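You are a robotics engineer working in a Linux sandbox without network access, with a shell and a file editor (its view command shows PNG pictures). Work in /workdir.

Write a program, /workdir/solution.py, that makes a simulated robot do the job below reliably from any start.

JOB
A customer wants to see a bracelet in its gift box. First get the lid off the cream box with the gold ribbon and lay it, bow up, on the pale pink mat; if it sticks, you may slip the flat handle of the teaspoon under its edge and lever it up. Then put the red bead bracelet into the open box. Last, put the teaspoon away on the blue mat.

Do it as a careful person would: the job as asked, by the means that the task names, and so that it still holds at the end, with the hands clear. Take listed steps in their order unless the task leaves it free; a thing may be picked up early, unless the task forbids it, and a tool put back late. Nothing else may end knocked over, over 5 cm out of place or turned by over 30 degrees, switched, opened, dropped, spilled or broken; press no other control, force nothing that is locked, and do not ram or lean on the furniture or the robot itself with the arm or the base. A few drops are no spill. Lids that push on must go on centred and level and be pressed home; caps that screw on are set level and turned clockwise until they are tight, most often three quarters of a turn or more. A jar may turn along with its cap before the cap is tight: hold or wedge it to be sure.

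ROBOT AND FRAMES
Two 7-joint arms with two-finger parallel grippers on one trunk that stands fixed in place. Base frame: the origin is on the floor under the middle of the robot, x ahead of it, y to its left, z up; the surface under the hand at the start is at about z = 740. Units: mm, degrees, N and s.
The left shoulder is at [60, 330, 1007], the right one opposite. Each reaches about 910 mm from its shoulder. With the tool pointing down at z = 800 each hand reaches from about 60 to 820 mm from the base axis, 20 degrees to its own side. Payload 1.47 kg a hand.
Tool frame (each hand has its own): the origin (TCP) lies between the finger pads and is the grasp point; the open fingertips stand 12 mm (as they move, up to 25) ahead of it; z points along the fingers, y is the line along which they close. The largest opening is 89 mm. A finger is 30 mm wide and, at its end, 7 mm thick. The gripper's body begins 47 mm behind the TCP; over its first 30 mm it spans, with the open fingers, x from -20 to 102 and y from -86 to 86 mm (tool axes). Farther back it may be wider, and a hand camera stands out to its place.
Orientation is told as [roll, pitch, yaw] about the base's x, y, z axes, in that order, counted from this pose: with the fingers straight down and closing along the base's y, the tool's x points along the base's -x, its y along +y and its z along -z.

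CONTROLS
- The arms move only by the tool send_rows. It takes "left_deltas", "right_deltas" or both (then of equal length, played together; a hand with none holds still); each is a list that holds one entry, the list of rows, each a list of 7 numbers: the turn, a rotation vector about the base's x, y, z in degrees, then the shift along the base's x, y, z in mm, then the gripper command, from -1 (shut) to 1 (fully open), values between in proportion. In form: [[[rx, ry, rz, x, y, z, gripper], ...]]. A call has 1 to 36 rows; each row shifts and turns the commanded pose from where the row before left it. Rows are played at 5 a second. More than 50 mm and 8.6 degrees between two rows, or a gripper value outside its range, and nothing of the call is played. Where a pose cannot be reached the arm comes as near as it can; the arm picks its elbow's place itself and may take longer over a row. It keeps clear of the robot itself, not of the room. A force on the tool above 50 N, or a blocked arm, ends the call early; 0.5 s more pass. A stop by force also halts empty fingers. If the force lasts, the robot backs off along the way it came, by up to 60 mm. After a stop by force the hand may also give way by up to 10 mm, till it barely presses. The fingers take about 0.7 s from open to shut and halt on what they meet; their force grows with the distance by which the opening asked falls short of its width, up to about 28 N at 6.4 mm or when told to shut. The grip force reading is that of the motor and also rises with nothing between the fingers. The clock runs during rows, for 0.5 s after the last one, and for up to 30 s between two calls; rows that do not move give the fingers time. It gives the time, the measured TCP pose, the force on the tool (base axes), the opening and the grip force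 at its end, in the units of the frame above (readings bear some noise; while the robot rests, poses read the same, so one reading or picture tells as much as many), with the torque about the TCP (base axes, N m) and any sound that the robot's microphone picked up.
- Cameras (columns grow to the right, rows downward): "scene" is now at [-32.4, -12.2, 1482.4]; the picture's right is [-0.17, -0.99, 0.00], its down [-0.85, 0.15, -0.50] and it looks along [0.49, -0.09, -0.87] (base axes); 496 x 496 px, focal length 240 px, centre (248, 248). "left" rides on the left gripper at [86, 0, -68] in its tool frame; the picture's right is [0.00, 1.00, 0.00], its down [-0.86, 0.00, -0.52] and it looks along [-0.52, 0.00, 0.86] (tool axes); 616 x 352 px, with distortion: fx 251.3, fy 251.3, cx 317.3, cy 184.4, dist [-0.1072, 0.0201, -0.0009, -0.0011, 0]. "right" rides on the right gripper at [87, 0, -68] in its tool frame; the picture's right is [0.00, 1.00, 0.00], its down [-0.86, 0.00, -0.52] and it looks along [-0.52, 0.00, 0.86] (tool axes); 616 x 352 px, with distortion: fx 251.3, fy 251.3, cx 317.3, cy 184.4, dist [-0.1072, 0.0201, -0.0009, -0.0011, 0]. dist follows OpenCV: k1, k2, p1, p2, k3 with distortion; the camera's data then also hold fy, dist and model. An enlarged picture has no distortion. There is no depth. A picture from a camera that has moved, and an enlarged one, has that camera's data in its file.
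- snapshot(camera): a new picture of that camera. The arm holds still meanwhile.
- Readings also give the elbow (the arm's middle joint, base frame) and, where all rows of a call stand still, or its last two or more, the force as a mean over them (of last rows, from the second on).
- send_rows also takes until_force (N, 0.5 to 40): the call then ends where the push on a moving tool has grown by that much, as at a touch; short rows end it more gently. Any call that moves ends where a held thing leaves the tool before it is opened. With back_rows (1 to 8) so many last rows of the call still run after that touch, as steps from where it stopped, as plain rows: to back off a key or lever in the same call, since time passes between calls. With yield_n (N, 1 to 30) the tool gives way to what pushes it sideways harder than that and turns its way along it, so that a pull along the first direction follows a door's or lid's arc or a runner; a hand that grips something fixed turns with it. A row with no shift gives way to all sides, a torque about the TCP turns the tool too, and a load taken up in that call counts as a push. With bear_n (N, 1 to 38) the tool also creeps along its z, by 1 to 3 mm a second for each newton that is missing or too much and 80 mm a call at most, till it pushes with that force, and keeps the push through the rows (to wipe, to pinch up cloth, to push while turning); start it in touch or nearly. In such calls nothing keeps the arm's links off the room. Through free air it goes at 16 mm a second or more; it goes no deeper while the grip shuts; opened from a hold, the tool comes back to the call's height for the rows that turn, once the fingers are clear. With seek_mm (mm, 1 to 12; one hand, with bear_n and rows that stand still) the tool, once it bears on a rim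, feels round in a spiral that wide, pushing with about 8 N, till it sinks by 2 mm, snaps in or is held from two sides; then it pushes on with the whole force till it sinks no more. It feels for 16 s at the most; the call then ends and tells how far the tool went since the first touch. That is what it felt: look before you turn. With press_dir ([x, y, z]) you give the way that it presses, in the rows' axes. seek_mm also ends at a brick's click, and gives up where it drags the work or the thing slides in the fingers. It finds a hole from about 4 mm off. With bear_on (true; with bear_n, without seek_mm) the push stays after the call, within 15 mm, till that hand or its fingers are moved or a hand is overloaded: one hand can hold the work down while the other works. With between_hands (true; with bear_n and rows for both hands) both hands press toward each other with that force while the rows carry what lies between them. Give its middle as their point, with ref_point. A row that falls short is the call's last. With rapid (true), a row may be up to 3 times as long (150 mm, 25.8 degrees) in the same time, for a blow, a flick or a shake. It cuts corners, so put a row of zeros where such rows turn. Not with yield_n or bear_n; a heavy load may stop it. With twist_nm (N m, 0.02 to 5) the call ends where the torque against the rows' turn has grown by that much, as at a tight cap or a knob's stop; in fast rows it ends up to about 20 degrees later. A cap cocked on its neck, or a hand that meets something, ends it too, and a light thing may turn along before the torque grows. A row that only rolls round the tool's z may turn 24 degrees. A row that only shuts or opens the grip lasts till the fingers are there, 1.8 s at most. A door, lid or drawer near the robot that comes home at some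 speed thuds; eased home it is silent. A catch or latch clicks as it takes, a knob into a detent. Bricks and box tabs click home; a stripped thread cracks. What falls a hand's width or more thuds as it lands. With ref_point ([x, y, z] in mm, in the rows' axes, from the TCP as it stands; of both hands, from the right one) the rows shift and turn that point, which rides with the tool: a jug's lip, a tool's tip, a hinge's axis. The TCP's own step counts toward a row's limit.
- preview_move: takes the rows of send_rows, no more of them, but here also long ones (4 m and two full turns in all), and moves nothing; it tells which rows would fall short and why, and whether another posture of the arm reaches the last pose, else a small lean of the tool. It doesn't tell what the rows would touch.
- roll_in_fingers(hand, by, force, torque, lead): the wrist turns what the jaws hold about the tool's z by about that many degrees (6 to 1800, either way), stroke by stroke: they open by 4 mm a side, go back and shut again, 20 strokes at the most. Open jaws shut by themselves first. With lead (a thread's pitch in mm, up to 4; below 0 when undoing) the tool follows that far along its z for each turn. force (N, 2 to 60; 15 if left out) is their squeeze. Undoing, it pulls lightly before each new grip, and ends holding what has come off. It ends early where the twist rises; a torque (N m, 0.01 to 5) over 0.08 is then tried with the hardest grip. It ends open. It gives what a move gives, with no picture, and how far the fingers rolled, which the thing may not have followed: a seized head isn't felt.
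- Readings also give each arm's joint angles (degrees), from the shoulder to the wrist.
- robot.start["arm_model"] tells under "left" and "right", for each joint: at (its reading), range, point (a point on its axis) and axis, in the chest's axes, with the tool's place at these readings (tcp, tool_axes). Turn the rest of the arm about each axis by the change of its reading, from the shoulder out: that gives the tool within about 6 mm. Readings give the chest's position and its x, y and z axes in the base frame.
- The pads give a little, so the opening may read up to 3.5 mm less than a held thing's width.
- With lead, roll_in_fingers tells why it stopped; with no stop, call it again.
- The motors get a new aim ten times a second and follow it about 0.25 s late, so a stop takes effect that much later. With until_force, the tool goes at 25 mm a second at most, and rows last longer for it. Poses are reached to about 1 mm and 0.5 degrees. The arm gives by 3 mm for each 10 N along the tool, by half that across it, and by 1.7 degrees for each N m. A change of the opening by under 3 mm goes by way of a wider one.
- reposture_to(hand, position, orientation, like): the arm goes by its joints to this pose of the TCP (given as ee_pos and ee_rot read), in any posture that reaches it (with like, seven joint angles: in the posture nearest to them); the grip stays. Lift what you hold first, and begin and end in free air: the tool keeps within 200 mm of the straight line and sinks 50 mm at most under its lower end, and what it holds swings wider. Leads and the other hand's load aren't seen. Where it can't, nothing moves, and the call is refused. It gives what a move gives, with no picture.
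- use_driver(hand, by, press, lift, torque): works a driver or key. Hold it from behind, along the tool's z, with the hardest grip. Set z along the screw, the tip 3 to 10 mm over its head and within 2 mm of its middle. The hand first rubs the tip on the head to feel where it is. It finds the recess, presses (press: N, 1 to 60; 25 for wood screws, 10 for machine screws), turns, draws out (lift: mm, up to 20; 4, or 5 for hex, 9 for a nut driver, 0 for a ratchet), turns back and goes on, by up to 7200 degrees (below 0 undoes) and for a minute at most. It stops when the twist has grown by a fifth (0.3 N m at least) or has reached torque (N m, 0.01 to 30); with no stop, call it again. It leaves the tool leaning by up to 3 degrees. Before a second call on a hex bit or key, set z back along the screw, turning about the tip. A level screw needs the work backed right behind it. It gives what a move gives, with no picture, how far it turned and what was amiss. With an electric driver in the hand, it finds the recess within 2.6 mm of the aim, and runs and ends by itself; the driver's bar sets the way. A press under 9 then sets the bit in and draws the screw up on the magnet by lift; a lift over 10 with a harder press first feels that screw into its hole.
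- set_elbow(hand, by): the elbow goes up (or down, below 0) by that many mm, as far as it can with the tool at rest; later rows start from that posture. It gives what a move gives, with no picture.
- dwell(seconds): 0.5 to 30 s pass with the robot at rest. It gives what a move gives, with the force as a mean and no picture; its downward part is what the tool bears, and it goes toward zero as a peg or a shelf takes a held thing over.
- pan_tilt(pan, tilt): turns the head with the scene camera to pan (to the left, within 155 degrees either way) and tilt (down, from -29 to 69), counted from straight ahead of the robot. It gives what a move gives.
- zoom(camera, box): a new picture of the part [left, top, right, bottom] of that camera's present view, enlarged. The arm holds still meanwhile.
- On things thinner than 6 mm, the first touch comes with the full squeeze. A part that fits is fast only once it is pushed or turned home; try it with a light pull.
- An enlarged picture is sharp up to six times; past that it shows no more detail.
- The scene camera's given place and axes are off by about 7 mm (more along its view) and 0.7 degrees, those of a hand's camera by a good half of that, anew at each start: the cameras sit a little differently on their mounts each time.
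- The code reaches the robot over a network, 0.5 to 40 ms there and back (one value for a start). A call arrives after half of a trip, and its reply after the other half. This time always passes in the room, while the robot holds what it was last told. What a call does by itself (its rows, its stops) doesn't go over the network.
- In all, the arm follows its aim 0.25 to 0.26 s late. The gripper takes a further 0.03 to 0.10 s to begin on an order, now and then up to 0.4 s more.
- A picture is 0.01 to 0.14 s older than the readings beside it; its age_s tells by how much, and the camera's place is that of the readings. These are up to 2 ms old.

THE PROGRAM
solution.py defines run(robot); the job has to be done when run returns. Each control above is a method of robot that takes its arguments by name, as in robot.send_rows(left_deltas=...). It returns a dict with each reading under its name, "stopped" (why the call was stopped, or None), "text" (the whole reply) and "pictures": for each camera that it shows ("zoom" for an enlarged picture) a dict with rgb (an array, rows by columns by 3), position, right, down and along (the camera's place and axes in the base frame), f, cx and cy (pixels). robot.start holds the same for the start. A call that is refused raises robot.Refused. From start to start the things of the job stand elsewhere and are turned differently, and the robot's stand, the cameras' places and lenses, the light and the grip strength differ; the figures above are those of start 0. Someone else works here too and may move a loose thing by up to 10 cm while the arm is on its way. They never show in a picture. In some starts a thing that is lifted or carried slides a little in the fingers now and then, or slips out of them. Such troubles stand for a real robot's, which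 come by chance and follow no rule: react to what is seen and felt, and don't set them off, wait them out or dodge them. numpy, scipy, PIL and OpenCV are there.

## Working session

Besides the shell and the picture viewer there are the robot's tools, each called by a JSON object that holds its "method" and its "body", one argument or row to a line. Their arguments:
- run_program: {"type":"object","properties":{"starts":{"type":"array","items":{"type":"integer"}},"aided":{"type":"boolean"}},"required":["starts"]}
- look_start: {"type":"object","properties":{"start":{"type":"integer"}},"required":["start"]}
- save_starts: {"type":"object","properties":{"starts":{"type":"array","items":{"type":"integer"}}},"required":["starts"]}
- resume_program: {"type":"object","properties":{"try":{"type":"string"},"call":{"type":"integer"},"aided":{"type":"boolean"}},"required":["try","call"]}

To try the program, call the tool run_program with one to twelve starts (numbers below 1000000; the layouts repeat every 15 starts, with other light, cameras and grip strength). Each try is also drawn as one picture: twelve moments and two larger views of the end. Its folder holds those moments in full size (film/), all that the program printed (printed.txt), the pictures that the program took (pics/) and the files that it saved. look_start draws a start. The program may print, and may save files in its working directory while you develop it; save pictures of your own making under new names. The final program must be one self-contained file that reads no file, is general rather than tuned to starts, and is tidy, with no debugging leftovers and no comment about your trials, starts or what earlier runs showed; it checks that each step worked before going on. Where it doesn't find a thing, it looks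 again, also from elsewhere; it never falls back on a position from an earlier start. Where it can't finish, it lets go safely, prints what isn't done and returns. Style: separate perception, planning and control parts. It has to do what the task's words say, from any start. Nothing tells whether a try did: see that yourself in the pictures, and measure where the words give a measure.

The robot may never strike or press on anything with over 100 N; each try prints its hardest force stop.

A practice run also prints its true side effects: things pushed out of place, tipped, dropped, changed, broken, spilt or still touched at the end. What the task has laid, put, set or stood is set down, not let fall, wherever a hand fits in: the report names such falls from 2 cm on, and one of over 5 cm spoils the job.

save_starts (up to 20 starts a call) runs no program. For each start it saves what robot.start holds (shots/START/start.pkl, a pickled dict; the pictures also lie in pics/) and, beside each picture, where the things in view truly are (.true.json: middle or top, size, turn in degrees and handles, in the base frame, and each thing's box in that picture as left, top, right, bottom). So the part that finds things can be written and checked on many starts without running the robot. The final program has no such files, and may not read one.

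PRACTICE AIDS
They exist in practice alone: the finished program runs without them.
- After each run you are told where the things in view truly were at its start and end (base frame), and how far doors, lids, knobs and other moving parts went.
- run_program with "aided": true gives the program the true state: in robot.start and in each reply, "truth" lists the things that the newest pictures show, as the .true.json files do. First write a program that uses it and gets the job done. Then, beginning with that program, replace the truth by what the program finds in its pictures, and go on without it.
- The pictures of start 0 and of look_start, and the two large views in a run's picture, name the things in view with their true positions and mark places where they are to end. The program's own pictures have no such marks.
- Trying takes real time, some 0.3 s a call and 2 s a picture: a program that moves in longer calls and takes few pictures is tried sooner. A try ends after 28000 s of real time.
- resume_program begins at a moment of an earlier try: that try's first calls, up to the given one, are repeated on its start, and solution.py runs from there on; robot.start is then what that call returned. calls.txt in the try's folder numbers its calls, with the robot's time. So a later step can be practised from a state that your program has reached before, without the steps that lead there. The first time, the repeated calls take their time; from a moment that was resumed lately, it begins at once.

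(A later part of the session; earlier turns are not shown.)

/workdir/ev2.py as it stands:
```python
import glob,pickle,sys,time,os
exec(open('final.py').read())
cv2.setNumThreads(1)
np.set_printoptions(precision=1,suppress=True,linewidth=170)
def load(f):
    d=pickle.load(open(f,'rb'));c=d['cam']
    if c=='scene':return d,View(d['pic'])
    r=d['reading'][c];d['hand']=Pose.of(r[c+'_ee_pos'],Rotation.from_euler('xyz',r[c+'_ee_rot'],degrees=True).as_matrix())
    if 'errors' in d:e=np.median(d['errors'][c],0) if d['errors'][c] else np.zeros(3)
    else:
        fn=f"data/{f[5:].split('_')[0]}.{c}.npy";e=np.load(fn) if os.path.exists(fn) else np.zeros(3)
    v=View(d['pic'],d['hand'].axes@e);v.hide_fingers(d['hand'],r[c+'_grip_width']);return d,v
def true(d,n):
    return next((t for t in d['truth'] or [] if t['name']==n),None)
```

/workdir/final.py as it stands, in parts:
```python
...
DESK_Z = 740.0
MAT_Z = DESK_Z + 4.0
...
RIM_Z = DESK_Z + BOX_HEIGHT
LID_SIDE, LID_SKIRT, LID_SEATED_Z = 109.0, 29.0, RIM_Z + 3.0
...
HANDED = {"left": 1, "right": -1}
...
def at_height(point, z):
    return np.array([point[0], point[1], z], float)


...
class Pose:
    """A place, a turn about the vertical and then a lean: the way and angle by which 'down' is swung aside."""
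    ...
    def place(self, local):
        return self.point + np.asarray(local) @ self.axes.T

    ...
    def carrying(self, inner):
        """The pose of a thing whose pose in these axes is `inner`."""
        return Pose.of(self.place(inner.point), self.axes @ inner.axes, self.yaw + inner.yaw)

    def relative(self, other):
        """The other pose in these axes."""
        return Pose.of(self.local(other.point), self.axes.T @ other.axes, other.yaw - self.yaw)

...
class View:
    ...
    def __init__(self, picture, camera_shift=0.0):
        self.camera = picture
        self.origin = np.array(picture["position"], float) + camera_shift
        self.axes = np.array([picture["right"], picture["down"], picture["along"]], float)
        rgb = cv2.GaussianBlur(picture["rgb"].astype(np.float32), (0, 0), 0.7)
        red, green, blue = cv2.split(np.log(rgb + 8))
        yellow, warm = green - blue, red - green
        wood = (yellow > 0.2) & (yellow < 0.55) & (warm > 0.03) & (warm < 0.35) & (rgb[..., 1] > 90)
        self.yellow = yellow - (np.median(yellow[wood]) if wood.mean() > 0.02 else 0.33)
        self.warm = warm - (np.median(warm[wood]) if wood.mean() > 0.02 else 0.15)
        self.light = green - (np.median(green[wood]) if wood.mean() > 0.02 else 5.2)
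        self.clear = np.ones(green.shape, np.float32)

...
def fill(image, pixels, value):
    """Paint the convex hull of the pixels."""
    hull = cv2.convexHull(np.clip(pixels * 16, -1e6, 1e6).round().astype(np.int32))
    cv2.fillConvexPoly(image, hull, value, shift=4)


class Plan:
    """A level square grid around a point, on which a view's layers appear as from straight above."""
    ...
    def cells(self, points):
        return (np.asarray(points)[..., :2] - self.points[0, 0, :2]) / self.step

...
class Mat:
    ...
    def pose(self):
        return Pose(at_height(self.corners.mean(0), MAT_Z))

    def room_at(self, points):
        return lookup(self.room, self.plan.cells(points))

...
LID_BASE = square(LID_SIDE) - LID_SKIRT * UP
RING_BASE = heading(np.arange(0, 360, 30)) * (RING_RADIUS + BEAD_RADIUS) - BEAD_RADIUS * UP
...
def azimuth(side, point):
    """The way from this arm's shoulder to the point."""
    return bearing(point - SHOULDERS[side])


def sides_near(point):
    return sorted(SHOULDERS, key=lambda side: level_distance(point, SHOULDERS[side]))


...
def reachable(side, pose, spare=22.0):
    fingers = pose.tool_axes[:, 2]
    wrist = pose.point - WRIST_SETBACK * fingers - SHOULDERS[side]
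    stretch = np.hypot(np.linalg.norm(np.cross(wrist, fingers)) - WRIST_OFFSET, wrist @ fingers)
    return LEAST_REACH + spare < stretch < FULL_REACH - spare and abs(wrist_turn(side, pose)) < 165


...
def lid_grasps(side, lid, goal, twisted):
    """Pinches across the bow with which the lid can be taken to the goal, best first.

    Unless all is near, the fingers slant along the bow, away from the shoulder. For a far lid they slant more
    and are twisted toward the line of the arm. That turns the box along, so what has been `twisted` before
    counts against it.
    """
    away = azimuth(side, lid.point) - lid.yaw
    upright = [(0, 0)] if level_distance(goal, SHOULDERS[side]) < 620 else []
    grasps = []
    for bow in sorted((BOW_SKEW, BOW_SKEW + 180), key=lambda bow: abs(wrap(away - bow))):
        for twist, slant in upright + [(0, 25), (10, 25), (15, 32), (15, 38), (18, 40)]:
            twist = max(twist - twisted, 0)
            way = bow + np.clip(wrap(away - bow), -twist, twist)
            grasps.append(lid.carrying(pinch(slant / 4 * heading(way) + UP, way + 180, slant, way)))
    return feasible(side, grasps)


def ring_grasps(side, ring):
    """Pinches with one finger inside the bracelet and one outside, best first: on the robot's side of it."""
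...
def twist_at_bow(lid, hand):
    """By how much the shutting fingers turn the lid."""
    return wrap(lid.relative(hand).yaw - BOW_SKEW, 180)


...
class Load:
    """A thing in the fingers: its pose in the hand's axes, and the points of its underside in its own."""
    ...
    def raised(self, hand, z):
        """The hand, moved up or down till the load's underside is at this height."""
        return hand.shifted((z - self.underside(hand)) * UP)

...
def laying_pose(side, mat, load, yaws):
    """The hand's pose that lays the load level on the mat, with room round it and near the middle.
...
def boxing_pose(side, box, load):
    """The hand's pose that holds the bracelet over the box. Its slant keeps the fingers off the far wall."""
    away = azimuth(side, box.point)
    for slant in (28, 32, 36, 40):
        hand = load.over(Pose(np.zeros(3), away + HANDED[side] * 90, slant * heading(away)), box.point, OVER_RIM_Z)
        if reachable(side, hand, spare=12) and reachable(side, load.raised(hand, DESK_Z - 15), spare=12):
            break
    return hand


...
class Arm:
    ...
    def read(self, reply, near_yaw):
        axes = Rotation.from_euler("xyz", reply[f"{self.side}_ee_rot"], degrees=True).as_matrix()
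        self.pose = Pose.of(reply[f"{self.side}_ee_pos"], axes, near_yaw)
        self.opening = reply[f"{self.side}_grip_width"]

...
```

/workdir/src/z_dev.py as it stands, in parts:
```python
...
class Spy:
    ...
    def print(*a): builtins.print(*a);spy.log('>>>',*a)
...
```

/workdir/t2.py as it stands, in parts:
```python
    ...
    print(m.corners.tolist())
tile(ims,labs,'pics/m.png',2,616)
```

```bash
cd /workdir && cat runs/024_start304/printed.txt | cut -c1-200; cat > endm.py <<'EOF'
import sys,glob,cv2,json,re,numpy as np
def truth(n):
    t=json.load(open(f'shots/{n%15}/pics/000_scene.true.json'))
    t=t if isinstance(t,list) else t.get('things',t)
    return {x['name']:np.array(x['centre']) for x in t}
tiles=[]
for d in sys.argv[1:]:
    n=int(re.search(r'start(\d+)',d)[1]);T=truth(n);B=T['box lid']
    tg=[B+[-202,-398,0],B,B+[-232,-32,0]]
    best={}
    for p in sorted(glob.glob(d+'/pics/*_zoom.json')):
        c=json.load(open(p));o=np.array(c['position']);a=np.array(c['along'])
        if o[2]>1400:continue
        im=cv2.imread(p[:-4]+'png');h,w=im.shape[:2]
        ray=a+np.array(c['right'])*(w/2-c['cx'])/c['f']+np.array(c['down'])*(h/2-c['cy'])/c['f']
        hit=o+ray*(750-o[2])/ray[2]
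        for i,g in enumerate(tg):
            if np.hypot(*(hit-g)[:2])<80:best[i]=im
    row=[]
    for i in range(3):
        im=best.get(i,np.zeros((352,616,3),np.uint8));h,w=im.shape[:2]
        m=int(h*0.65);im=cv2.resize(im[:,w//2-m:w//2+m],(247,190),interpolation=cv2.INTER_AREA);row.append(im)
    row=np.hstack(row);cv2.putText(row,str(n),(3,16),0,0.6,(0,0,255),2);tiles.append(row)
if len(tiles)%2:tiles.append(0*tiles[0])
cv2.imwrite('pics/m.png',np.vstack([np.hstack(tiles[i:i+2]) for i in range(0,len(tiles),2)]))
EOF
python endm.py runs/024_start30?
```

```text
Trying again: it slipped out of the fingers.
Trying again: the spoon has been moved.
The lid is on the pink mat, the bracelet in the box and the spoon on the blue mat.
```

View /workdir/pics/m.png

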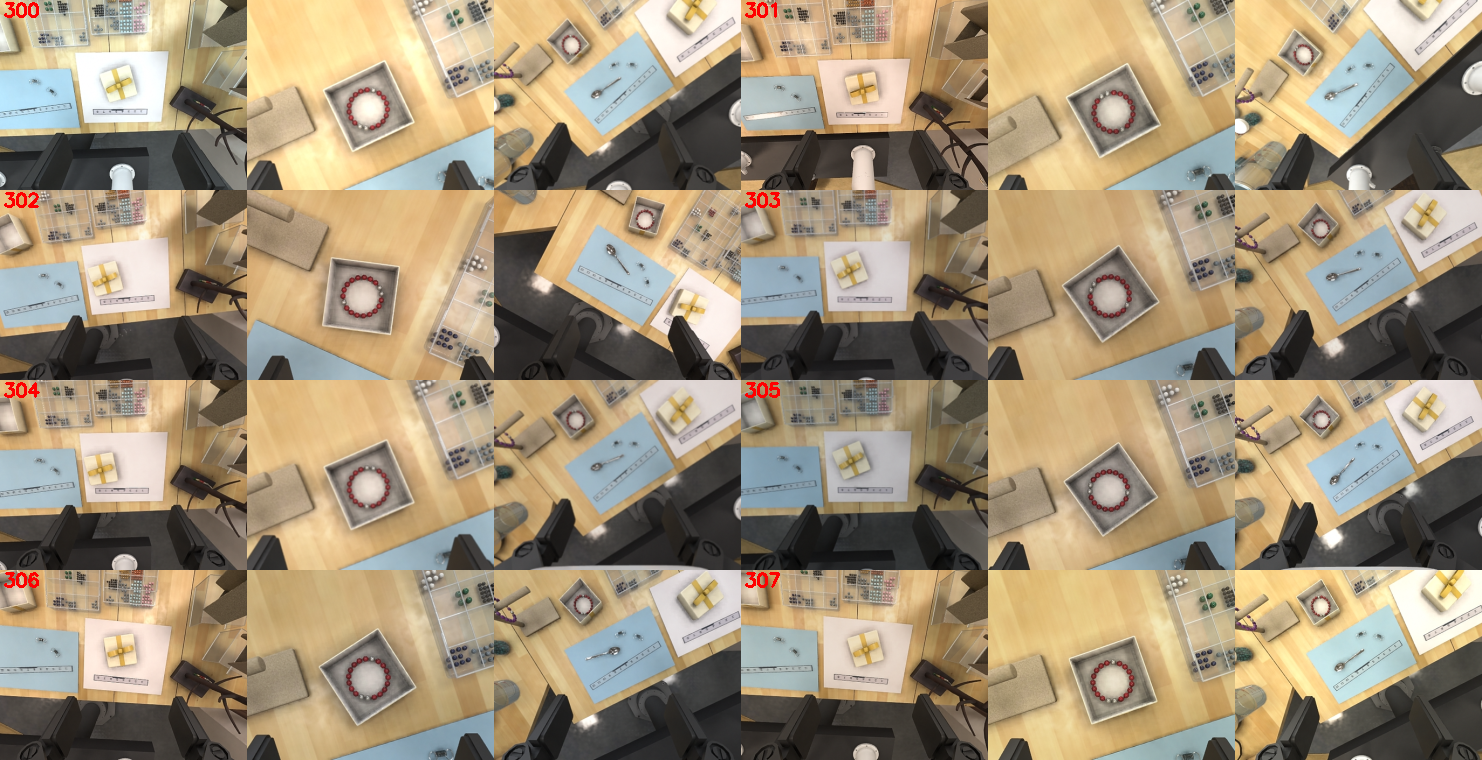

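{"method": "run_program", "body": {
  "starts": [308,309,310,311,312,313,314,415,527,638,749,860]
}}

```text
start 308: the program ran to its end; ended at 175 s after 119 calls; force stops 0; side effects: none; picture: runs/025_start308/film.png
truly, at the start (base frame, mm): box lid middle [740.0, 100.0, 782.0], turned 90.0 degrees; pink bead mat middle [538.0, -298.0, 742.0], turned 89.0 degrees; red stock bracelet middle [639.0, 322.0, 744.0], turned -81.0 degrees; gift box middle [740.0, 100.0, 761.0], turned 90.0 degrees; bead spoon middle [400.0, 350.0, 747.0], turned -10.0 degrees; blue bead mat middle [508.0, 68.0, 742.0], turned 89.0 degrees; spring bead stopper middle [546.0, -27.0, 749.0], turned 45.0 degrees; short ruler middle [450.0, -285.0, 745.0], turned 88.0 degrees; spring bead stopper middle [587.0, 26.0, 749.0], turned 80.0 degrees; long ruler middle [470.0, 68.0, 745.0], turned 95.0 degrees; measuring jug middle [610.0, 540.0, 812.0], turned 30.0 degrees; purple bracelet middle [780.0, 295.0, 852.0], turned 90.0 degrees; teal jar cap middle [750.0, 450.0, 809.0], turned 90.0 degrees; bracelet arm middle [780.0, 270.0, 810.0], turned 90.0 degrees; teal bead jar middle [750.0, 450.0, 776.0], turned 90.0 degrees; far bead box lid middle [829.0, -110.0, 778.0], turned to -0.0 degrees (shut 0.0, open 115.0)
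truly, at the end (base frame, mm): box lid middle [578.0, -285.0, 770.0], turned 110.0 degrees; pink bead mat middle [538.0, -298.0, 742.0], turned 89.0 degrees; red stock bracelet middle [737.0, 101.0, 748.0], turned 11.0 degrees; gift box middle [739.0, 100.0, 761.0], turned 90.0 degrees; bead spoon middle [530.0, 122.0, 751.0], turned -84.0 degrees; blue bead mat middle [510.0, 66.0, 742.0], turned 88.0 degrees
truly, parts that move: far bead box lid turns from 0 (shut) to 115 (open) degrees: -0 at the start, -0 to -0 on the way, -0 at the end; cleaner lid turns from 0 (shut) to 100 (open) degrees: -0 at the start, -0 to -0 on the way, -0 at the end
Trying again: it slipped out of the fingers.
The lid is on the pink mat, the bracelet in the box and the spoon on the blue mat.

start 309: the program ran to its end; ended at 150 s after 99 calls; force stops 0; side effects: none; picture: runs/025_start309/film.png
truly, at the start (base frame, mm): box lid middle [790.0, 50.0, 782.0], turned 90.0 degrees; pink bead mat middle [588.0, -348.0, 742.0], turned 89.0 degrees; red stock bracelet middle [647.0, 272.0, 744.0], turned 36.0 degrees; gift box middle [790.0, 50.0, 761.0], turned 90.0 degrees; bead spoon middle [520.0, 270.0, 747.0], turned 90.0 degrees; blue bead mat middle [558.0, 18.0, 742.0], turned 89.0 degrees; long ruler middle [520.0, 19.0, 745.0], turned 95.0 degrees; spring bead stopper middle [596.0, -77.0, 749.0], turned 45.0 degrees; measuring jug middle [660.0, 490.0, 812.0], turned 30.0 degrees; short ruler middle [500.0, -335.0, 745.0], turned 88.0 degrees; spring bead stopper middle [637.0, -24.0, 749.0], turned 80.0 degrees
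truly, at the end (base frame, mm): box lid middle [622.0, -289.0, 770.0], turned 120.0 degrees; pink bead mat middle [588.0, -348.0, 742.0], turned 89.0 degrees; red stock bracelet middle [787.0, 52.0, 748.0], turned 136.0 degrees; gift box middle [790.0, 52.0, 761.0], turned 105.0 degrees; bead spoon middle [588.0, 66.0, 751.0], turned 89.0 degrees; blue bead mat middle [558.0, 18.0, 742.0], turned 89.0 degrees
truly, parts that move: far bead box lid turns from 0 (shut) to 115 (open) degrees: -0 at the start, -0 to -0 on the way, -0 at the end; cleaner lid turns from 0 (shut) to 100 (open) degrees: -0 at the start, -0 to -0 on the way, -0 at the end
The lid is on the pink mat, the bracelet in the box and the spoon on the blue mat.

start 310: the program ran to its end; ended at 155 s after 104 calls; force stops 0; side effects: none; picture: runs/025_start310/film.png
truly, at the start (base frame, mm): box lid middle [790.0, 50.0, 782.0], turned 90.0 degrees; pink bead mat middle [588.0, -348.0, 742.0], turned 89.0 degrees; red stock bracelet middle [724.0, 258.0, 744.0], turned -96.0 degrees; gift box middle [790.0, 50.0, 761.0], turned 90.0 degrees; bead spoon middle [552.0, 272.0, 747.0], turned -143.0 degrees; blue bead mat middle [558.0, 18.0, 742.0], turned 89.0 degrees; short ruler middle [500.0, -335.0, 745.0], turned 88.0 degrees; spring bead stopper middle [596.0, -77.0, 749.0], turned 45.0 degrees; measuring jug middle [660.0, 490.0, 812.0], turned 30.0 degrees; long ruler middle [520.0, 19.0, 745.0], turned 95.0 degrees; spring bead stopper middle [637.0, -24.0, 749.0], turned 80.0 degrees; purple bracelet middle [830.0, 245.0, 852.0], turned 90.0 degrees; teal jar cap middle [800.0, 400.0, 809.0], turned 90.0 degrees; teal bead jar middle [800.0, 400.0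, 776.0], turned 90.0 degrees; bracelet arm middle [830.0, 220.0, 810.0], turned 90.0 degrees; coral jar cap middle [815.0, 475.0, 809.0], turned 90.0 degrees
truly, at the end (base frame, mm): box lid middle [619.0, -282.0, 770.0], turned 110.0 degrees; pink bead mat middle [588.0, -348.0, 742.0], turned 89.0 degrees; red stock bracelet middle [787.0, 52.0, 748.0], turned 5.0 degrees; gift box middle [788.0, 53.0, 761.0], turned 105.0 degrees; bead spoon middle [598.0, 72.0, 751.0], turned -99.0 degrees; blue bead mat middle [558.0, 18.0, 742.0], turned 89.0 degrees
truly, parts that move: far bead box lid turns from 0 (shut) to 115 (open) degrees: -0 at the start, -0 to -0 on the way, -0 at the end; cleaner lid turns from 0 (shut) to 100 (open) degrees: -0 at the start, -0 to -0 on the way, -0 at the end
The lid is on the pink mat, the bracelet in the box and the spoon on the blue mat.

start 311: the program ran to its end; ended at 156 s after 103 calls; force stops 0; side effects: none; picture: runs/025_start311/film.png
truly, at the start (base frame, mm): box lid middle [790.0, 50.0, 782.0], turned 90.0 degrees; pink bead mat middle [588.0, -348.0, 742.0], turned 88.0 degrees; red stock bracelet middle [707.0, 272.0, 744.0], turned -25.0 degrees; gift box middle [790.0, 50.0, 761.0], turned 90.0 degrees; bead spoon middle [486.0, 234.0, 747.0], turned -4.0 degrees; blue bead mat middle [558.0, 18.0, 742.0], turned 89.0 degrees; spring bead stopper middle [596.0, -77.0, 749.0], turned 45.0 degrees; long ruler middle [520.0, 18.0, 745.0], turned 95.0 degrees; short ruler middle [500.0, -336.0, 745.0], turned 88.0 degrees; spring bead stopper middle [637.0, -24.0, 749.0], turned 80.0 degrees
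truly, at the end (base frame, mm): box lid middle [616.0, -290.0, 770.0], turned 110.0 degrees; pink bead mat middle [588.0, -348.0, 742.0], turned 89.0 degrees; red stock bracelet middle [790.0, 53.0, 748.0], turned 76.0 degrees; gift box middle [790.0, 50.0, 761.0], turned 105.0 degrees; bead spoon middle [588.0, 50.0, 751.0], turned -94.0 degrees; blue bead mat middle [558.0, 18.0, 742.0], turned 89.0 degrees
truly, parts that move: far bead box lid turns from 0 (shut) to 115 (open) degrees: -0 at the start, -0 to -0 on the way, -0 at the end
The lid is on the pink mat, the bracelet in the box and the spoon on the blue mat.

start 312: the program ran to its end; ended at 155 s after 101 calls; force stops 0; side effects: none; picture: runs/025_start312/film.png
truly, at the start (base frame, mm): box lid middle [790.0, 50.0, 782.0], turned 90.0 degrees; pink bead mat middle [588.0, -348.0, 742.0], turned 89.0 degrees; red stock bracelet middle [720.0, 280.0, 744.0], turned -109.0 degrees; gift box middle [790.0, 50.0, 761.0], turned 90.0 degrees; bead spoon middle [546.0, 274.0, 747.0], turned 134.0 degrees; blue bead mat middle [558.0, 18.0, 742.0], turned 89.0 degrees; measuring jug middle [660.0, 490.0, 812.0], turned 30.0 degrees; long ruler middle [520.0, 19.0, 745.0], turned 95.0 degrees; purple bracelet middle [830.0, 245.0, 852.0], turned 90.0 degrees; teal jar cap middle [800.0, 400.0, 809.0], turned 90.0 degrees; bracelet arm middle [830.0, 220.0, 810.0], turned 90.0 degrees; spring bead stopper middle [637.0, -24.0, 749.0], turned 80.0 degrees; teal bead jar middle [800.0, 400.0, 776.0], turned 90.0 degrees; short ruler middle [500.0, -335.0, 745.0], turned 88.0 degrees; spring bead stopper middle [596.0, -77.0, 749.0], turned 45.0 degrees; coral jar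 cap middle [815.0, 475.0, 809.0], turned 90.0 degrees
truly, at the end (base frame, mm): box lid middle [610.0, -280.0, 770.0], turned 100.0 degrees; pink bead mat middle [588.0, -348.0, 742.0], turned 89.0 degrees; red stock bracelet middle [789.0, 52.0, 748.0], turned -11.0 degrees; gift box middle [788.0, 50.0, 761.0], turned 104.0 degrees; bead spoon middle [588.0, 72.0, 751.0], turned 89.0 degrees; blue bead mat middle [558.0, 18.0, 742.0], turned 89.0 degrees
truly, parts that move: far bead box lid turns from 0 (shut) to 115 (open) degrees: -0 at the start, -0 to -0 on the way, -0 at the end; cleaner lid turns from 0 (shut) to 100 (open) degrees: -0 at the start, -0 to -0 on the way, -0 at the end
The lid is on the pink mat, the bracelet in the box and the spoon on the blue mat.

start 313: the program ran to its end; ended at 156 s after 101 calls; force stops 0; side effects: none; picture: runs/025_start313/film.png
truly, at the start (base frame, mm): box lid middle [790.0, 50.0, 782.0], turned 90.0 degrees; pink bead mat middle [588.0, -348.0, 742.0], turned 88.0 degrees; red stock bracelet middle [635.0, 271.0, 744.0], turned -76.0 degrees; gift box middle [790.0, 50.0, 761.0], turned 90.0 degrees; bead spoon middle [520.0, 270.0, 747.0], turned 90.0 degrees; blue bead mat middle [558.0, 18.0, 742.0], turned 89.0 degrees; long ruler middle [520.0, 18.0, 745.0], turned 95.0 degrees; spring bead stopper middle [596.0, -77.0, 749.0], turned 45.0 degrees; spring bead stopper middle [637.0, -24.0, 749.0], turned 80.0 degrees; short ruler middle [500.0, -336.0, 745.0], turned 88.0 degrees; measuring jug middle [660.0, 490.0, 812.0], turned 30.0 degrees
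truly, at the end (base frame, mm): box lid middle [625.0, -299.0, 770.0], turned 110.0 degrees; pink bead mat middle [588.0, -348.0, 742.0], turned 89.0 degrees; red stock bracelet middle [787.0, 50.0, 748.0], turned 25.0 degrees; gift box middle [789.0, 50.0, 761.0], turned 104.0 degrees; bead spoon middle [603.0, 47.0, 751.0], turned 75.0 degrees; blue bead mat middle [558.0, 18.0, 742.0], turned 89.0 degrees
truly, parts that move: far bead box lid turns from 0 (shut) to 115 (open) degrees: -0 at the start, -0 to -0 on the way, -0 at the end; cleaner lid turns from 0 (shut) to 100 (open) degrees: -0 at the start, -0 to -0 on the way, -0 at the end
The lid is on the pink mat, the bracelet in the box and the spoon on the blue mat.

start 314: the program ran to its end; ended at 180 s after 118 calls; force stops 0; side effects: none; picture: runs/025_start314/film.png
truly, at the start (base frame, mm): box lid middle [740.0, 100.0, 782.0], turned 90.0 degrees; pink bead mat middle [538.0, -298.0, 742.0], turned 88.0 degrees; red stock bracelet middle [557.0, 317.0, 744.0], turned 147.0 degrees; gift box middle [740.0, 100.0, 761.0], turned 90.0 degrees; bead spoon middle [413.0, 338.0, 747.0], turned 7.0 degrees; blue bead mat middle [508.0, 68.0, 742.0], turned 89.0 degrees; spring bead stopper middle [546.0, -27.0, 749.0], turned 45.0 degrees; short ruler middle [450.0, -286.0, 745.0], turned 88.0 degrees; long ruler middle [470.0, 68.0, 745.0], turned 95.0 degrees; spring bead stopper middle [587.0, 26.0, 749.0], turned 80.0 degrees
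truly, at the end (base frame, mm): box lid middle [570.0, -295.0, 770.0], turned 100.0 degrees; pink bead mat middle [538.0, -298.0, 742.0], turned 88.0 degrees; red stock bracelet middle [737.0, 101.0, 748.0], turned -116.0 degrees; gift box middle [740.0, 100.0, 761.0], turned 90.0 degrees; bead spoon middle [544.0, 130.0, 751.0], turned -64.0 degrees; blue bead mat middle [508.0, 68.0, 742.0], turned 89.0 degrees
truly, parts that move: far bead box lid turns from 0 (shut) to 115 (open) degrees: -0 at the start, -0 to -0 on the way, -0 at the end; cleaner lid turns from 0 (shut) to 100 (open) degrees: -0 at the start, -0 to -0 on the way, -0 at the end
Trying again: it slipped out of the fingers.
The lid is on the pink mat, the bracelet in the box and the spoon on the blue mat.

start 415: the program ran to its end; ended at 156 s after 102 calls; force stops 0; side effects: none; picture: runs/025_start415/film.png
truly, at the start (base frame, mm): box lid middle [790.0, 50.0, 782.0], turned 90.0 degrees; pink bead mat middle [588.0, -348.0, 742.0], turned 89.0 degrees; red stock bracelet middle [724.0, 258.0, 744.0], turned -96.0 degrees; gift box middle [790.0, 50.0, 761.0], turned 90.0 degrees; bead spoon middle [552.0, 272.0, 747.0], turned -143.0 degrees; blue bead mat middle [558.0, 18.0, 742.0], turned 89.0 degrees; long ruler middle [520.0, 19.0, 745.0], turned 95.0 degrees; spring bead stopper middle [596.0, -77.0, 749.0], turned 45.0 degrees; short ruler middle [500.0, -335.0, 745.0], turned 88.0 degrees; spring bead stopper middle [637.0, -24.0, 749.0], turned 80.0 degrees
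truly, at the end (base frame, mm): box lid middle [619.0, -277.0, 770.0], turned 101.0 degrees; pink bead mat middle [588.0, -348.0, 742.0], turned 89.0 degrees; red stock bracelet middle [791.0, 51.0, 748.0], turned 8.0 degrees; gift box middle [791.0, 49.0, 761.0], turned 105.0 degrees; bead spoon middle [601.0, 77.0, 751.0], turned -99.0 degrees; blue bead mat middle [558.0, 18.0, 742.0], turned 89.0 degrees
truly, parts that move: far bead box lid turns from 0 (shut) to 115 (open) degrees: -0 at the start, -0 to -0 on the way, -0 at the end; cleaner lid turns from 0 (shut) to 100 (open) degrees: -0 at the start, -0 to -0 on the way, -0 at the end
The lid is on the pink mat, the bracelet in the box and the spoon on the blue mat.

start 527: the program ran to its end; ended at 171 s after 121 calls; force stops 0; side effects: none; picture: runs/025_start527/film.png
truly, at the start (base frame, mm): box lid middle [790.0, 0.0, 782.0], turned 90.0 degrees; pink bead mat middle [588.0, -398.0, 742.0], turned 89.0 degrees; red stock bracelet middle [605.0, 228.0, 744.0], turned -107.0 degrees; gift box middle [790.0, 0.0, 761.0], turned 90.0 degrees; bead spoon middle [466.0, 212.0, 747.0], turned 23.0 degrees; blue bead mat middle [558.0, -32.0, 742.0], turned 89.0 degrees; long ruler middle [520.0, -31.0, 745.0], turned 95.0 degrees; spring bead stopper middle [596.0, -127.0, 749.0], turned 45.0 degrees; short ruler middle [500.0, -385.0, 745.0], turned 88.0 degrees; spring bead stopper middle [637.0, -74.0, 749.0], turned 80.0 degrees; measuring jug middle [660.0, 440.0, 812.0], turned 30.0 degrees
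truly, at the end (base frame, mm): box lid middle [608.0, -323.0, 770.0], turned 108.0 degrees; pink bead mat middle [588.0, -398.0, 742.0], turned 89.0 degrees; red stock bracelet middle [788.0, 2.0, 748.0], turned -6.0 degrees; gift box middle [788.0, 0.0, 761.0], turned 109.0 degrees; bead spoon middle [605.0, 13.0, 751.0], turned 76.0 degrees; blue bead mat middle [558.0, -32.0, 742.0], turned 89.0 degrees
truly, parts that move: far bead box lid turns from 0 (shut) to 115 (open) degrees: -0 at the start, -0 to -0 on the way, -0 at the end; cleaner lid turns from 0 (shut) to 100 (open) degrees: -0 at the start, -0 to -0 on the way, -0 at the end
Trying again: the spoon is no longer seen where it was.
The lid is on the pink mat, the bracelet in the box and the spoon on the blue mat.

start 638: the program ran to its end; ended at 152 s after 100 calls; force stops 0; side effects: none; picture: runs/025_start638/film.png
truly, at the start (base frame, mm): box lid middle [740.0, 100.0, 782.0], turned 90.0 degrees; pink bead mat middle [538.0, -298.0, 742.0], turned 89.0 degrees; red stock bracelet middle [639.0, 322.0, 744.0], turned -81.0 degrees; gift box middle [740.0, 100.0, 761.0], turned 90.0 degrees; bead spoon middle [400.0, 350.0, 747.0], turned -10.0 degrees; blue bead mat middle [508.0, 68.0, 742.0], turned 89.0 degrees; short ruler middle [450.0, -285.0, 745.0], turned 88.0 degrees; spring bead stopper middle [546.0, -27.0, 749.0], turned 45.0 degrees; long ruler middle [470.0, 68.0, 745.0], turned 95.0 degrees; spring bead stopper middle [587.0, 26.0, 749.0], turned 80.0 degrees; measuring jug middle [610.0, 540.0, 812.0], turned 30.0 degrees
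truly, at the end (base frame, mm): box lid middle [571.0, -298.0, 770.0], turned 110.0 degrees; pink bead mat middle [538.0, -298.0, 742.0], turned 89.0 degrees; red stock bracelet middle [736.0, 102.0, 748.0], turned 16.0 degrees; gift box middle [740.0, 100.0, 761.0], turned 90.0 degrees; bead spoon middle [540.0, 130.0, 751.0], turned -85.0 degrees; blue bead mat middle [508.0, 68.0, 742.0], turned 89.0 degrees
truly, parts that move: far bead box lid turns from 0 (shut) to 115 (open) degrees: -0 at the start, -0 to -0 on the way, -0 at the end; cleaner lid turns from 0 (shut) to 100 (open) degrees: -0 at the start, -0 to -0 on the way, -0 at the end
The lid is on the pink mat, the bracelet in the box and the spoon on the blue mat.

start 749: the program ran to its end; ended at 152 s after 101 calls; force stops 0; side effects: none; picture: runs/025_start749/film.png
truly, at the start (base frame, mm): box lid middle [740.0, 100.0, 782.0], turned 90.0 degrees; pink bead mat middle [538.0, -298.0, 742.0], turned 89.0 degrees; red stock bracelet middle [557.0, 317.0, 744.0], turned 147.0 degrees; gift box middle [740.0, 100.0, 761.0], turned 90.0 degrees; bead spoon middle [413.0, 338.0, 747.0], turned 7.0 degrees; blue bead mat middle [508.0, 68.0, 742.0], turned 89.0 degrees; spring bead stopper middle [546.0, -27.0, 749.0], turned 45.0 degrees; spring bead stopper middle [587.0, 26.0, 749.0], turned 80.0 degrees; long ruler middle [470.0, 68.0, 745.0], turned 95.0 degrees; short ruler middle [450.0, -285.0, 745.0], turned 88.0 degrees; measuring jug middle [610.0, 540.0, 812.0], turned 30.0 degrees; purple bracelet middle [780.0, 295.0, 852.0], turned 90.0 degrees; teal jar cap middle [750.0, 450.0, 809.0], turned 90.0 degrees; far bead box lid middle [829.0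, -110.0, 778.0], turned to -0.0 degrees (shut 0.0, open 115.0); far bead box middle [829.0, -109.0, 758.0], turned 90.0 degrees; bracelet arm middle [780.0, 270.0, 810.0], turned 90.0 degrees
truly, at the end (base frame, mm): box lid middle [569.0, -294.0, 770.0], turned 100.0 degrees; pink bead mat middle [538.0, -298.0, 742.0], turned 89.0 degrees; red stock bracelet middle [737.0, 103.0, 748.0], turned -117.0 degrees; gift box middle [741.0, 101.0, 761.0], turned 90.0 degrees; bead spoon middle [546.0, 99.0, 751.0], turned 82.0 degrees; blue bead mat middle [508.0, 68.0, 742.0], turned 89.0 degrees
truly, parts that move: far bead box lid turns from 0 (shut) to 115 (open) degrees: -0 at the start, -0 to -0 on the way, -0 at the end; cleaner lid turns from 0 (shut) to 100 (open) degrees: -0 at the start, -0 to -0 on the way, -0 at the end
The lid is on the pink mat, the bracelet in the box and the spoon on the blue mat.

start 860: the program ran to its end; ended at 154 s after 101 calls; force stops 0; side effects: none; picture: runs/025_start860/film.png
truly, at the start (base frame, mm): box lid middle [790.0, 50.0, 782.0], turned 90.0 degrees; pink bead mat middle [588.0, -348.0, 742.0], turned 89.0 degrees; red stock bracelet middle [632.0, 258.0, 744.0], turned 6.0 degrees; gift box middle [790.0, 50.0, 761.0], turned 90.0 degrees; bead spoon middle [503.0, 260.0, 747.0], turned -178.0 degrees; blue bead mat middle [558.0, 18.0, 742.0], turned 89.0 degrees; short ruler middle [500.0, -335.0, 745.0], turned 88.0 degrees; spring bead stopper middle [596.0, -77.0, 749.0], turned 45.0 degrees; long ruler middle [520.0, 19.0, 745.0], turned 95.0 degrees; spring bead stopper middle [637.0, -24.0, 749.0], turned 80.0 degrees; measuring jug middle [660.0, 490.0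, 812.0], turned 30.0 degrees
truly, at the end (base frame, mm): box lid middle [621.0, -292.0, 770.0], turned 120.0 degrees; pink bead mat middle [588.0, -348.0, 742.0], turned 89.0 degrees; red stock bracelet middle [786.0, 52.0, 748.0], turned 106.0 degrees; gift box middle [787.0, 52.0, 761.0], turned 105.0 degrees; bead spoon middle [584.0, 69.0, 751.0], turned 92.0 degrees; blue bead mat middle [558.0, 18.0, 742.0], turned 89.0 degrees
truly, parts that move: far bead box lid turns from 0 (shut) to 115 (open) degrees: -0 at the start, -0 to -0 on the way, -0 at the end; cleaner lid turns from 0 (shut) to 100 (open) degrees: -0 at the start, -0 to -0 on the way, -0 at the end
The lid is on the pink mat, the bracelet in the box and the spoon on the blue mat.
```

```bash
cd /workdir && python endm.py runs/025_start* && cp pics/m.png pics/m1.png && python - <<'EOF'
import glob,cv2,numpy as np
rows=[]
for n in (308,314,527):
    ps=[p for p in sorted(glob.glob(f'runs/025_start{n}/pics/*.png'))[3:]]
    print(n,[p.split('/')[-1][:-4] for p in ps])
EOF
```

```text
308 ['004_zoom', '005_zoom', '007_right', '008_zoom', '010_zoom', '013_left', '014_zoom', '017_left', '020_left', '027_left', '031_left', '041_right', '042_zoom', '044_right', '045_zoom', '048_left', '049_zoom', '052_zoom', '054_zoom', '058_left', '062_left', '074_left', '076_left', '086_zoom', '089_zoom', '091_zoom', '093_zoom', '096_zoom', '098_zoom', '102_left', '104_left', '116_zoom', '118_zoom', '121_zoom', '124_left', '127_left', '140_zoom', '142_zoom']
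314 ['004_zoom', '005_zoom', '007_right', '008_zoom', '010_zoom', '013_left', '014_zoom', '017_left', '020_left', '028_left', '032_left', '042_right', '043_zoom', '045_right', '046_zoom', '050_left', '051_zoom', '053_zoom', '055_zoom', '059_left', '061_left', '074_left', '076_left', '086_zoom', '089_zoom', '091_zoom', '093_zoom', '095_zoom', '098_zoom', '101_left', '104_left', '116_zoom', '118_zoom', '120_zoom', '124_left', '126_left', '139_zoom', '141_zoom']
527 ['004_zoom', '005_zoom', '007_right', '008_zoom', '010_zoom', '013_left', '014_zoom', '017_left', '021_left', '028_left', '032_left', '043_right', '044_zoom', '046_right', '047_zoom', '049_right', '050_zoom', '053_zoom', '055_left', '056_zoom', '060_left', '062_left', '075_left', '077_left', '088_zoom', '091_zoom', '093_zoom', '095_zoom', '098_zoom', '100_left', '101_zoom', '105_left', '107_left', '113_zoom', '117_left', '118_zoom', '120_left', '121_zoom', '124_left', '127_left', '140_left', '141_zoom', '144_zoom']
```

View /workdir/pics/m1.png

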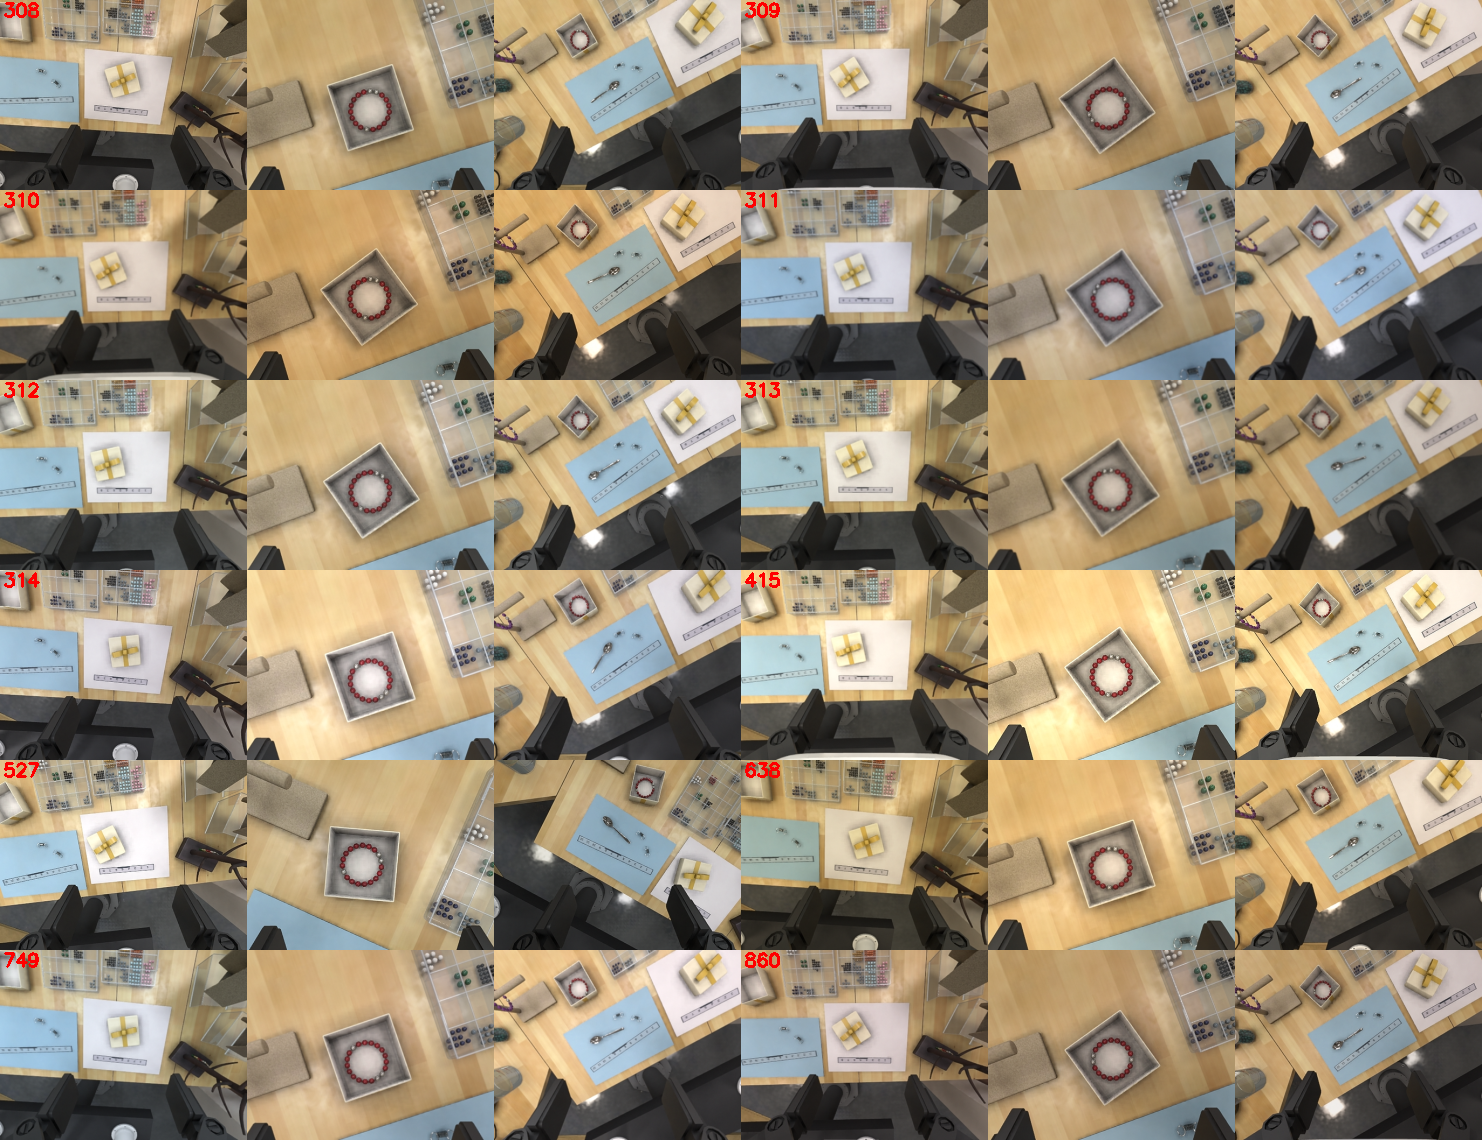

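```bash
cd /workdir && cat > mon.py <<'EOF'
import sys,glob,cv2,numpy as np
rows=[]
for a in sys.argv[1:]:
    n,ids=a.split(':');row=[]
    for i in ids.split(','):
        p=glob.glob(f'runs/*_start{n}/pics/{int(i):03d}_*.png')[0]
        im=cv2.resize(cv2.imread(p),(308,176),interpolation=cv2.INTER_AREA)
        cv2.putText(im,f'{n}:{i}',(3,14),0,0.5,(0,0,255),2);row.append(im)
    row+=[0*row[0]]*(5-len(row));rows.append(np.hstack(row))
cv2.imwrite('pics/m.png',np.vstack(rows))
EOF
python mon.py 304:21,40,46,55,59 304:122,125,127,132,134 308:102,104,118,121,127 314:101,104,118,120,126 527:101,105,107,113,121 303:1 2>/dev/null || python mon.py 304:21,40,46,55,59 304:122,125,127,132,134 308:102,104,118,121,127 314:101,104,118,120,126 527:101,105,107,113,121; ls runs/024_start304/pics runs/024_start303/pics | grep png | tail -40 | tr '\n' ' '
```

```text
007_right.png 008_zoom.png 010_zoom.png 013_left.png 014_zoom.png 017_left.png 021_left.png 034_right.png 035_zoom.png 039_left.png 040_zoom.png 043_left.png 046_left.png 055_left.png 059_left.png 069_right.png 070_zoom.png 072_right.png 073_zoom.png 077_zoom.png 079_zoom.png 081_zoom.png 085_left.png 087_left.png 099_left.png 101_left.png 111_zoom.png 113_zoom.png 115_zoom.png 117_zoom.png 119_zoom.png 122_zoom.png 125_left.png 127_left.png 132_zoom.png 134_zoom.png 138_left.png 140_left.png 153_zoom.png 155_zoom.png 
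```

View /workdir/pics/m.png

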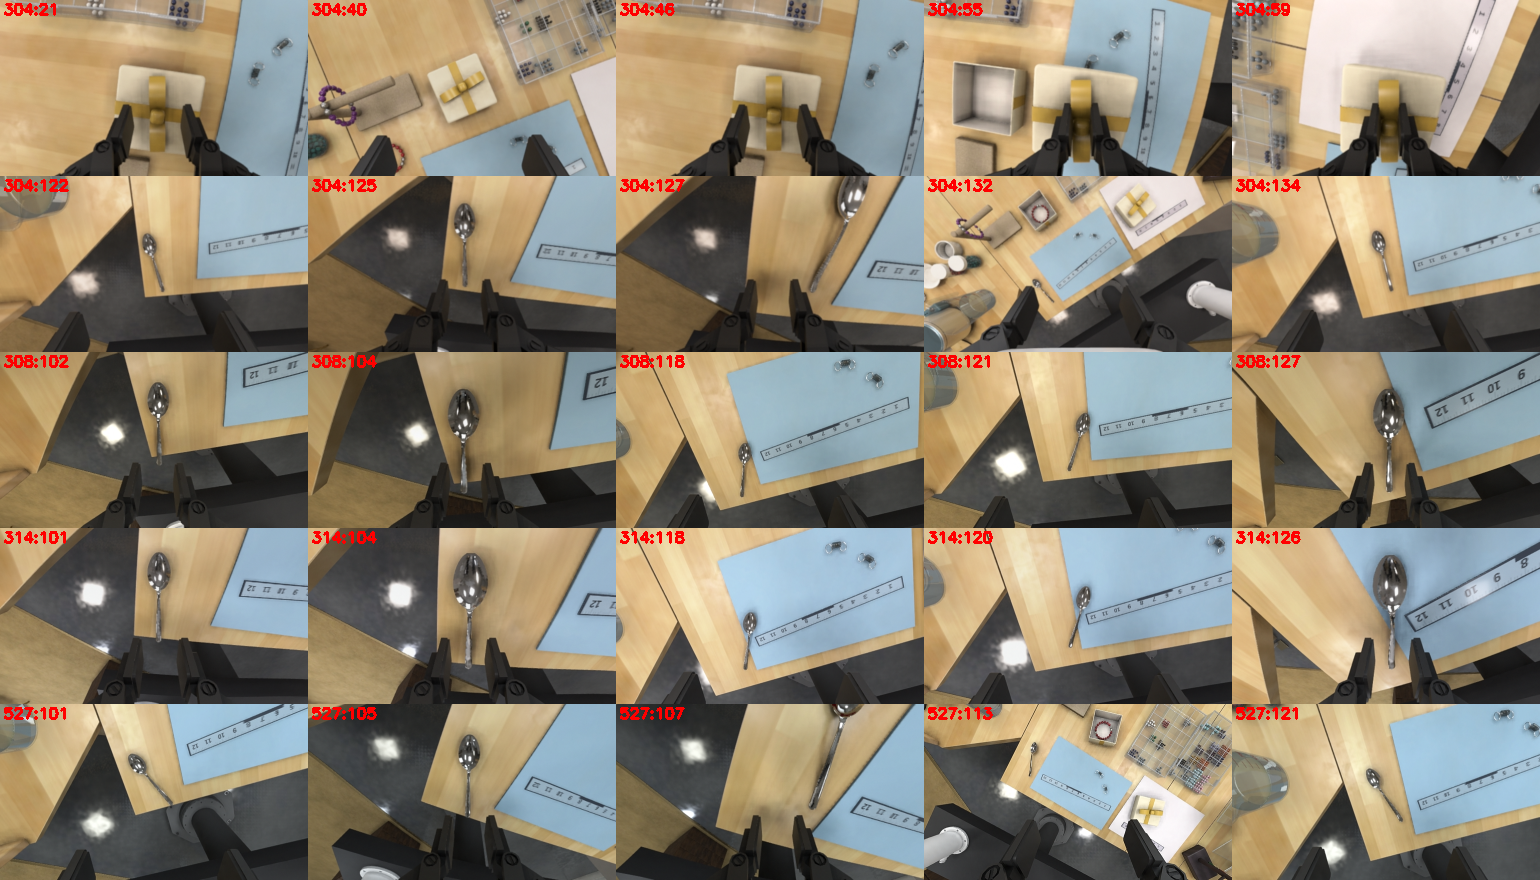

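```bash
cd /workdir && cat evp.py | head -60
```

```text
exec(open('ev2.py').read())
import re
txt=open('layouts.txt').read().split('== ')[1:]
for t in txt:
    g=lambda n:(lambda m:Pose(eval(m[1]),float(m[2])))(re.search(n+r' (\[.*?\]) \[.*?\] (\S+)',t))
    sp,rg,lid,pm=g('bead spoon'),g('red stock bracelet'),g('box lid'),g('pink bead mat')
    s=t.split()[0]+' '
    for name,p,fn in(('spoon',sp,spoon_grasps),('ring',rg,ring_grasps),('lid',replace(lid,point=at_height(lid.point,785)),partial(lid_grasps,goal=pm.point,twisted=0))):
        for side in sides_near(p.point):
            G=fn(side,p);s+=f"| {name} {side[0]} {len(G)} "+(f"t{G[0].tilt:.0f} w{wrist_turn(side,G[0]):.0f} " if G else '')
    print(s)
```

```bash
cd /workdir && cat > evg.py <<'EOF'
exec(open('final.py').read())
def mat_at(c):
    plan=Plan(at_height(c,MAT_Z),310,2.0)
    corners=(np.array([[-137,-162],[137,-162],[137,162],[-137,162]])+c[:2]).astype(np.float32)
    free=np.zeros(plan.points.shape[:2],np.uint8);fill(free,plan.cells(corners),1)
    ruler=np.array([[-100,-99],[-76,-99],[-76,123],[-100,123]])+c[:2]
    fill(free,plan.cells(ruler),0)
    return Mat(plan,corners,cv2.distanceTransform(free,cv2.DIST_L2,5)*2)
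for x in (540,590,640,690,740,790,840):
    s=f'{x}: '
    for y in (-100,-50,0,50,100,150,200):
        lid=Pose([x,y,LID_SEATED_Z],0.0);mat=mat_at(np.array([x-202,y-398.]))
        ch=[(side,g) for side in sides_near(lid.point) for g in lid_grasps(side,lid,mat.pose.point,0)]
        if not ch: s+=f'| {y}: none ';continue
        side,g=ch[0];tw=twist_at_bow(lid,g)
        load=Load(g.relative(replace(lid,yaw=tw)),LID_BASE)
        yaws=azimuth(side,mat.pose.point)+HANDED[side]*180+np.array([0,-10,10,-20,20])
        p=laying_pose(side,mat,load,yaws)
        room=mat.room_at(p.carrying(load.inner).place(LID_BASE)).min() if p else -1
        ring=Pose([x-100,y+220,746]);rc=[(sd,g) for sd in sides_near(ring.point) for g in ring_grasps(sd,ring)]
        sd,rg=rc[0];rl=Load(rg.relative(ring),RING_BASE);bp=boxing_pose(sd,Pose([x,y,RIM_Z]),rl)
        ok=reachable(sd,bp,8) and reachable(sd,rl.raised(bp,DESK_Z-15),8)
        s+=f'| {y}: {side[0]} t{g.tilt:.0f} tw{tw:.0f} r{room:.0f} {sd[0]}{bp.tilt:.0f}{"" if ok else "X"} '
    print(s)
EOF
python evg.py
```

```text
540: | -100: r t0 tw0 r31 l28 | -50: r t0 tw0 r33 l28 | 0: l t25 tw0 r31 l28 | 50: l t25 tw0 r32 l28 | 100: l t25 tw0 r30 l28 | 150: l t25 tw0 r34 l28 | 200: l t0 tw0 r32 l28 
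590: | -100: r t0 tw0 r32 l28 | -50: r t0 tw0 r34 l28 | 0: l t25 tw0 r30 l28 | 50: l t25 tw0 r33 l28 | 100: l t25 tw0 r32 l28 | 150: l t25 tw0 r31 l28 | 200: l t25 tw0 r30 l28 
640: | -100: r t0 tw0 r33 l28 | -50: r t0 tw0 r35 l28 | 0: l t25 tw0 r32 l28 | 50: l t25 tw0 r32 l28 | 100: l t25 tw0 r30 l28 | 150: l t25 tw0 r36 l28 | 200: l t25 tw0 r34 l28 
690: | -100: r t0 tw0 r34 l28 | -50: r t0 tw0 r30 l28 | 0: l t25 tw0 r31 l28 | 50: l t25 tw0 r30 l28 | 100: l t25 tw0 r35 l28 | 150: l t25 tw0 r34 l28 | 200: l t25 tw0 r33 l28 
740: | -100: r t25 tw-10 r35 l32 | -50: r t32 tw-15 r31 l28 | 0: l t25 tw10 r20 l28 | 50: l t25 tw0 r35 l28 | 100: l t25 tw0 r34 l28 | 150: l t25 tw0 r33 l28 | 200: l t25 tw0 r32 l28 
790: | -100: none | -50: none | 0: l t38 tw15 r22 l32 | 50: l t32 tw15 r34 l28 | 100: l t32 tw15 r33 l28 | 150: l t32 tw15 r32 l28 | 200: l t25 tw10 r32 l28 
840: | -100: none | -50: none | 0: none | 50: none | 100: none | 150: none | 200: none 
```

```bash
cd /workdir && sed -e 's/\[(0, 25), (10, 25), (15, 32), (15, 38), (18, 40)\]/[(0, 25), (10, 25), (15, 32), (15, 38), (18, 40), (22, 44), (24, 50)]/' -e 's/for slant in (28, 32, 36, 40):/for slant in (28, 32, 36, 40, 44, 48):/' final.py > /tmp/f2.py && sed -e "s#final.py#/tmp/f2.py#" -e 's/for x in (540,590,640,690,740,790,840)/for x in (740,790,840,890)/' evg.py > /tmp/evg2.py && python /tmp/evg2.py
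```

```text
740: | -100: r t25 tw-10 r35 l32 | -50: r t32 tw-15 r31 l28 | 0: l t25 tw10 r20 l28 | 50: l t25 tw0 r35 l28 | 100: l t25 tw0 r34 l28 | 150: l t25 tw0 r33 l28 | 200: l t25 tw0 r32 l28 
790: | -100: r t44 tw-22 r35 l48 | -50: r t44 tw-22 r32 l36 | 0: l t38 tw15 r22 l32 | 50: l t32 tw15 r34 l28 | 100: l t32 tw15 r33 l28 | 150: l t32 tw15 r32 l28 | 200: l t25 tw10 r32 l28 
840: | -100: none | -50: none | 0: none | 50: l t50 tw24 r33 l40 | 100: l t50 tw24 r32 l32 | 150: l t44 tw22 r32 l32 | 200: l t44 tw22 r31 l28 
890: | -100: none | -50: none | 0: none | 50: none | 100: none | 150: none | 200: none 
```

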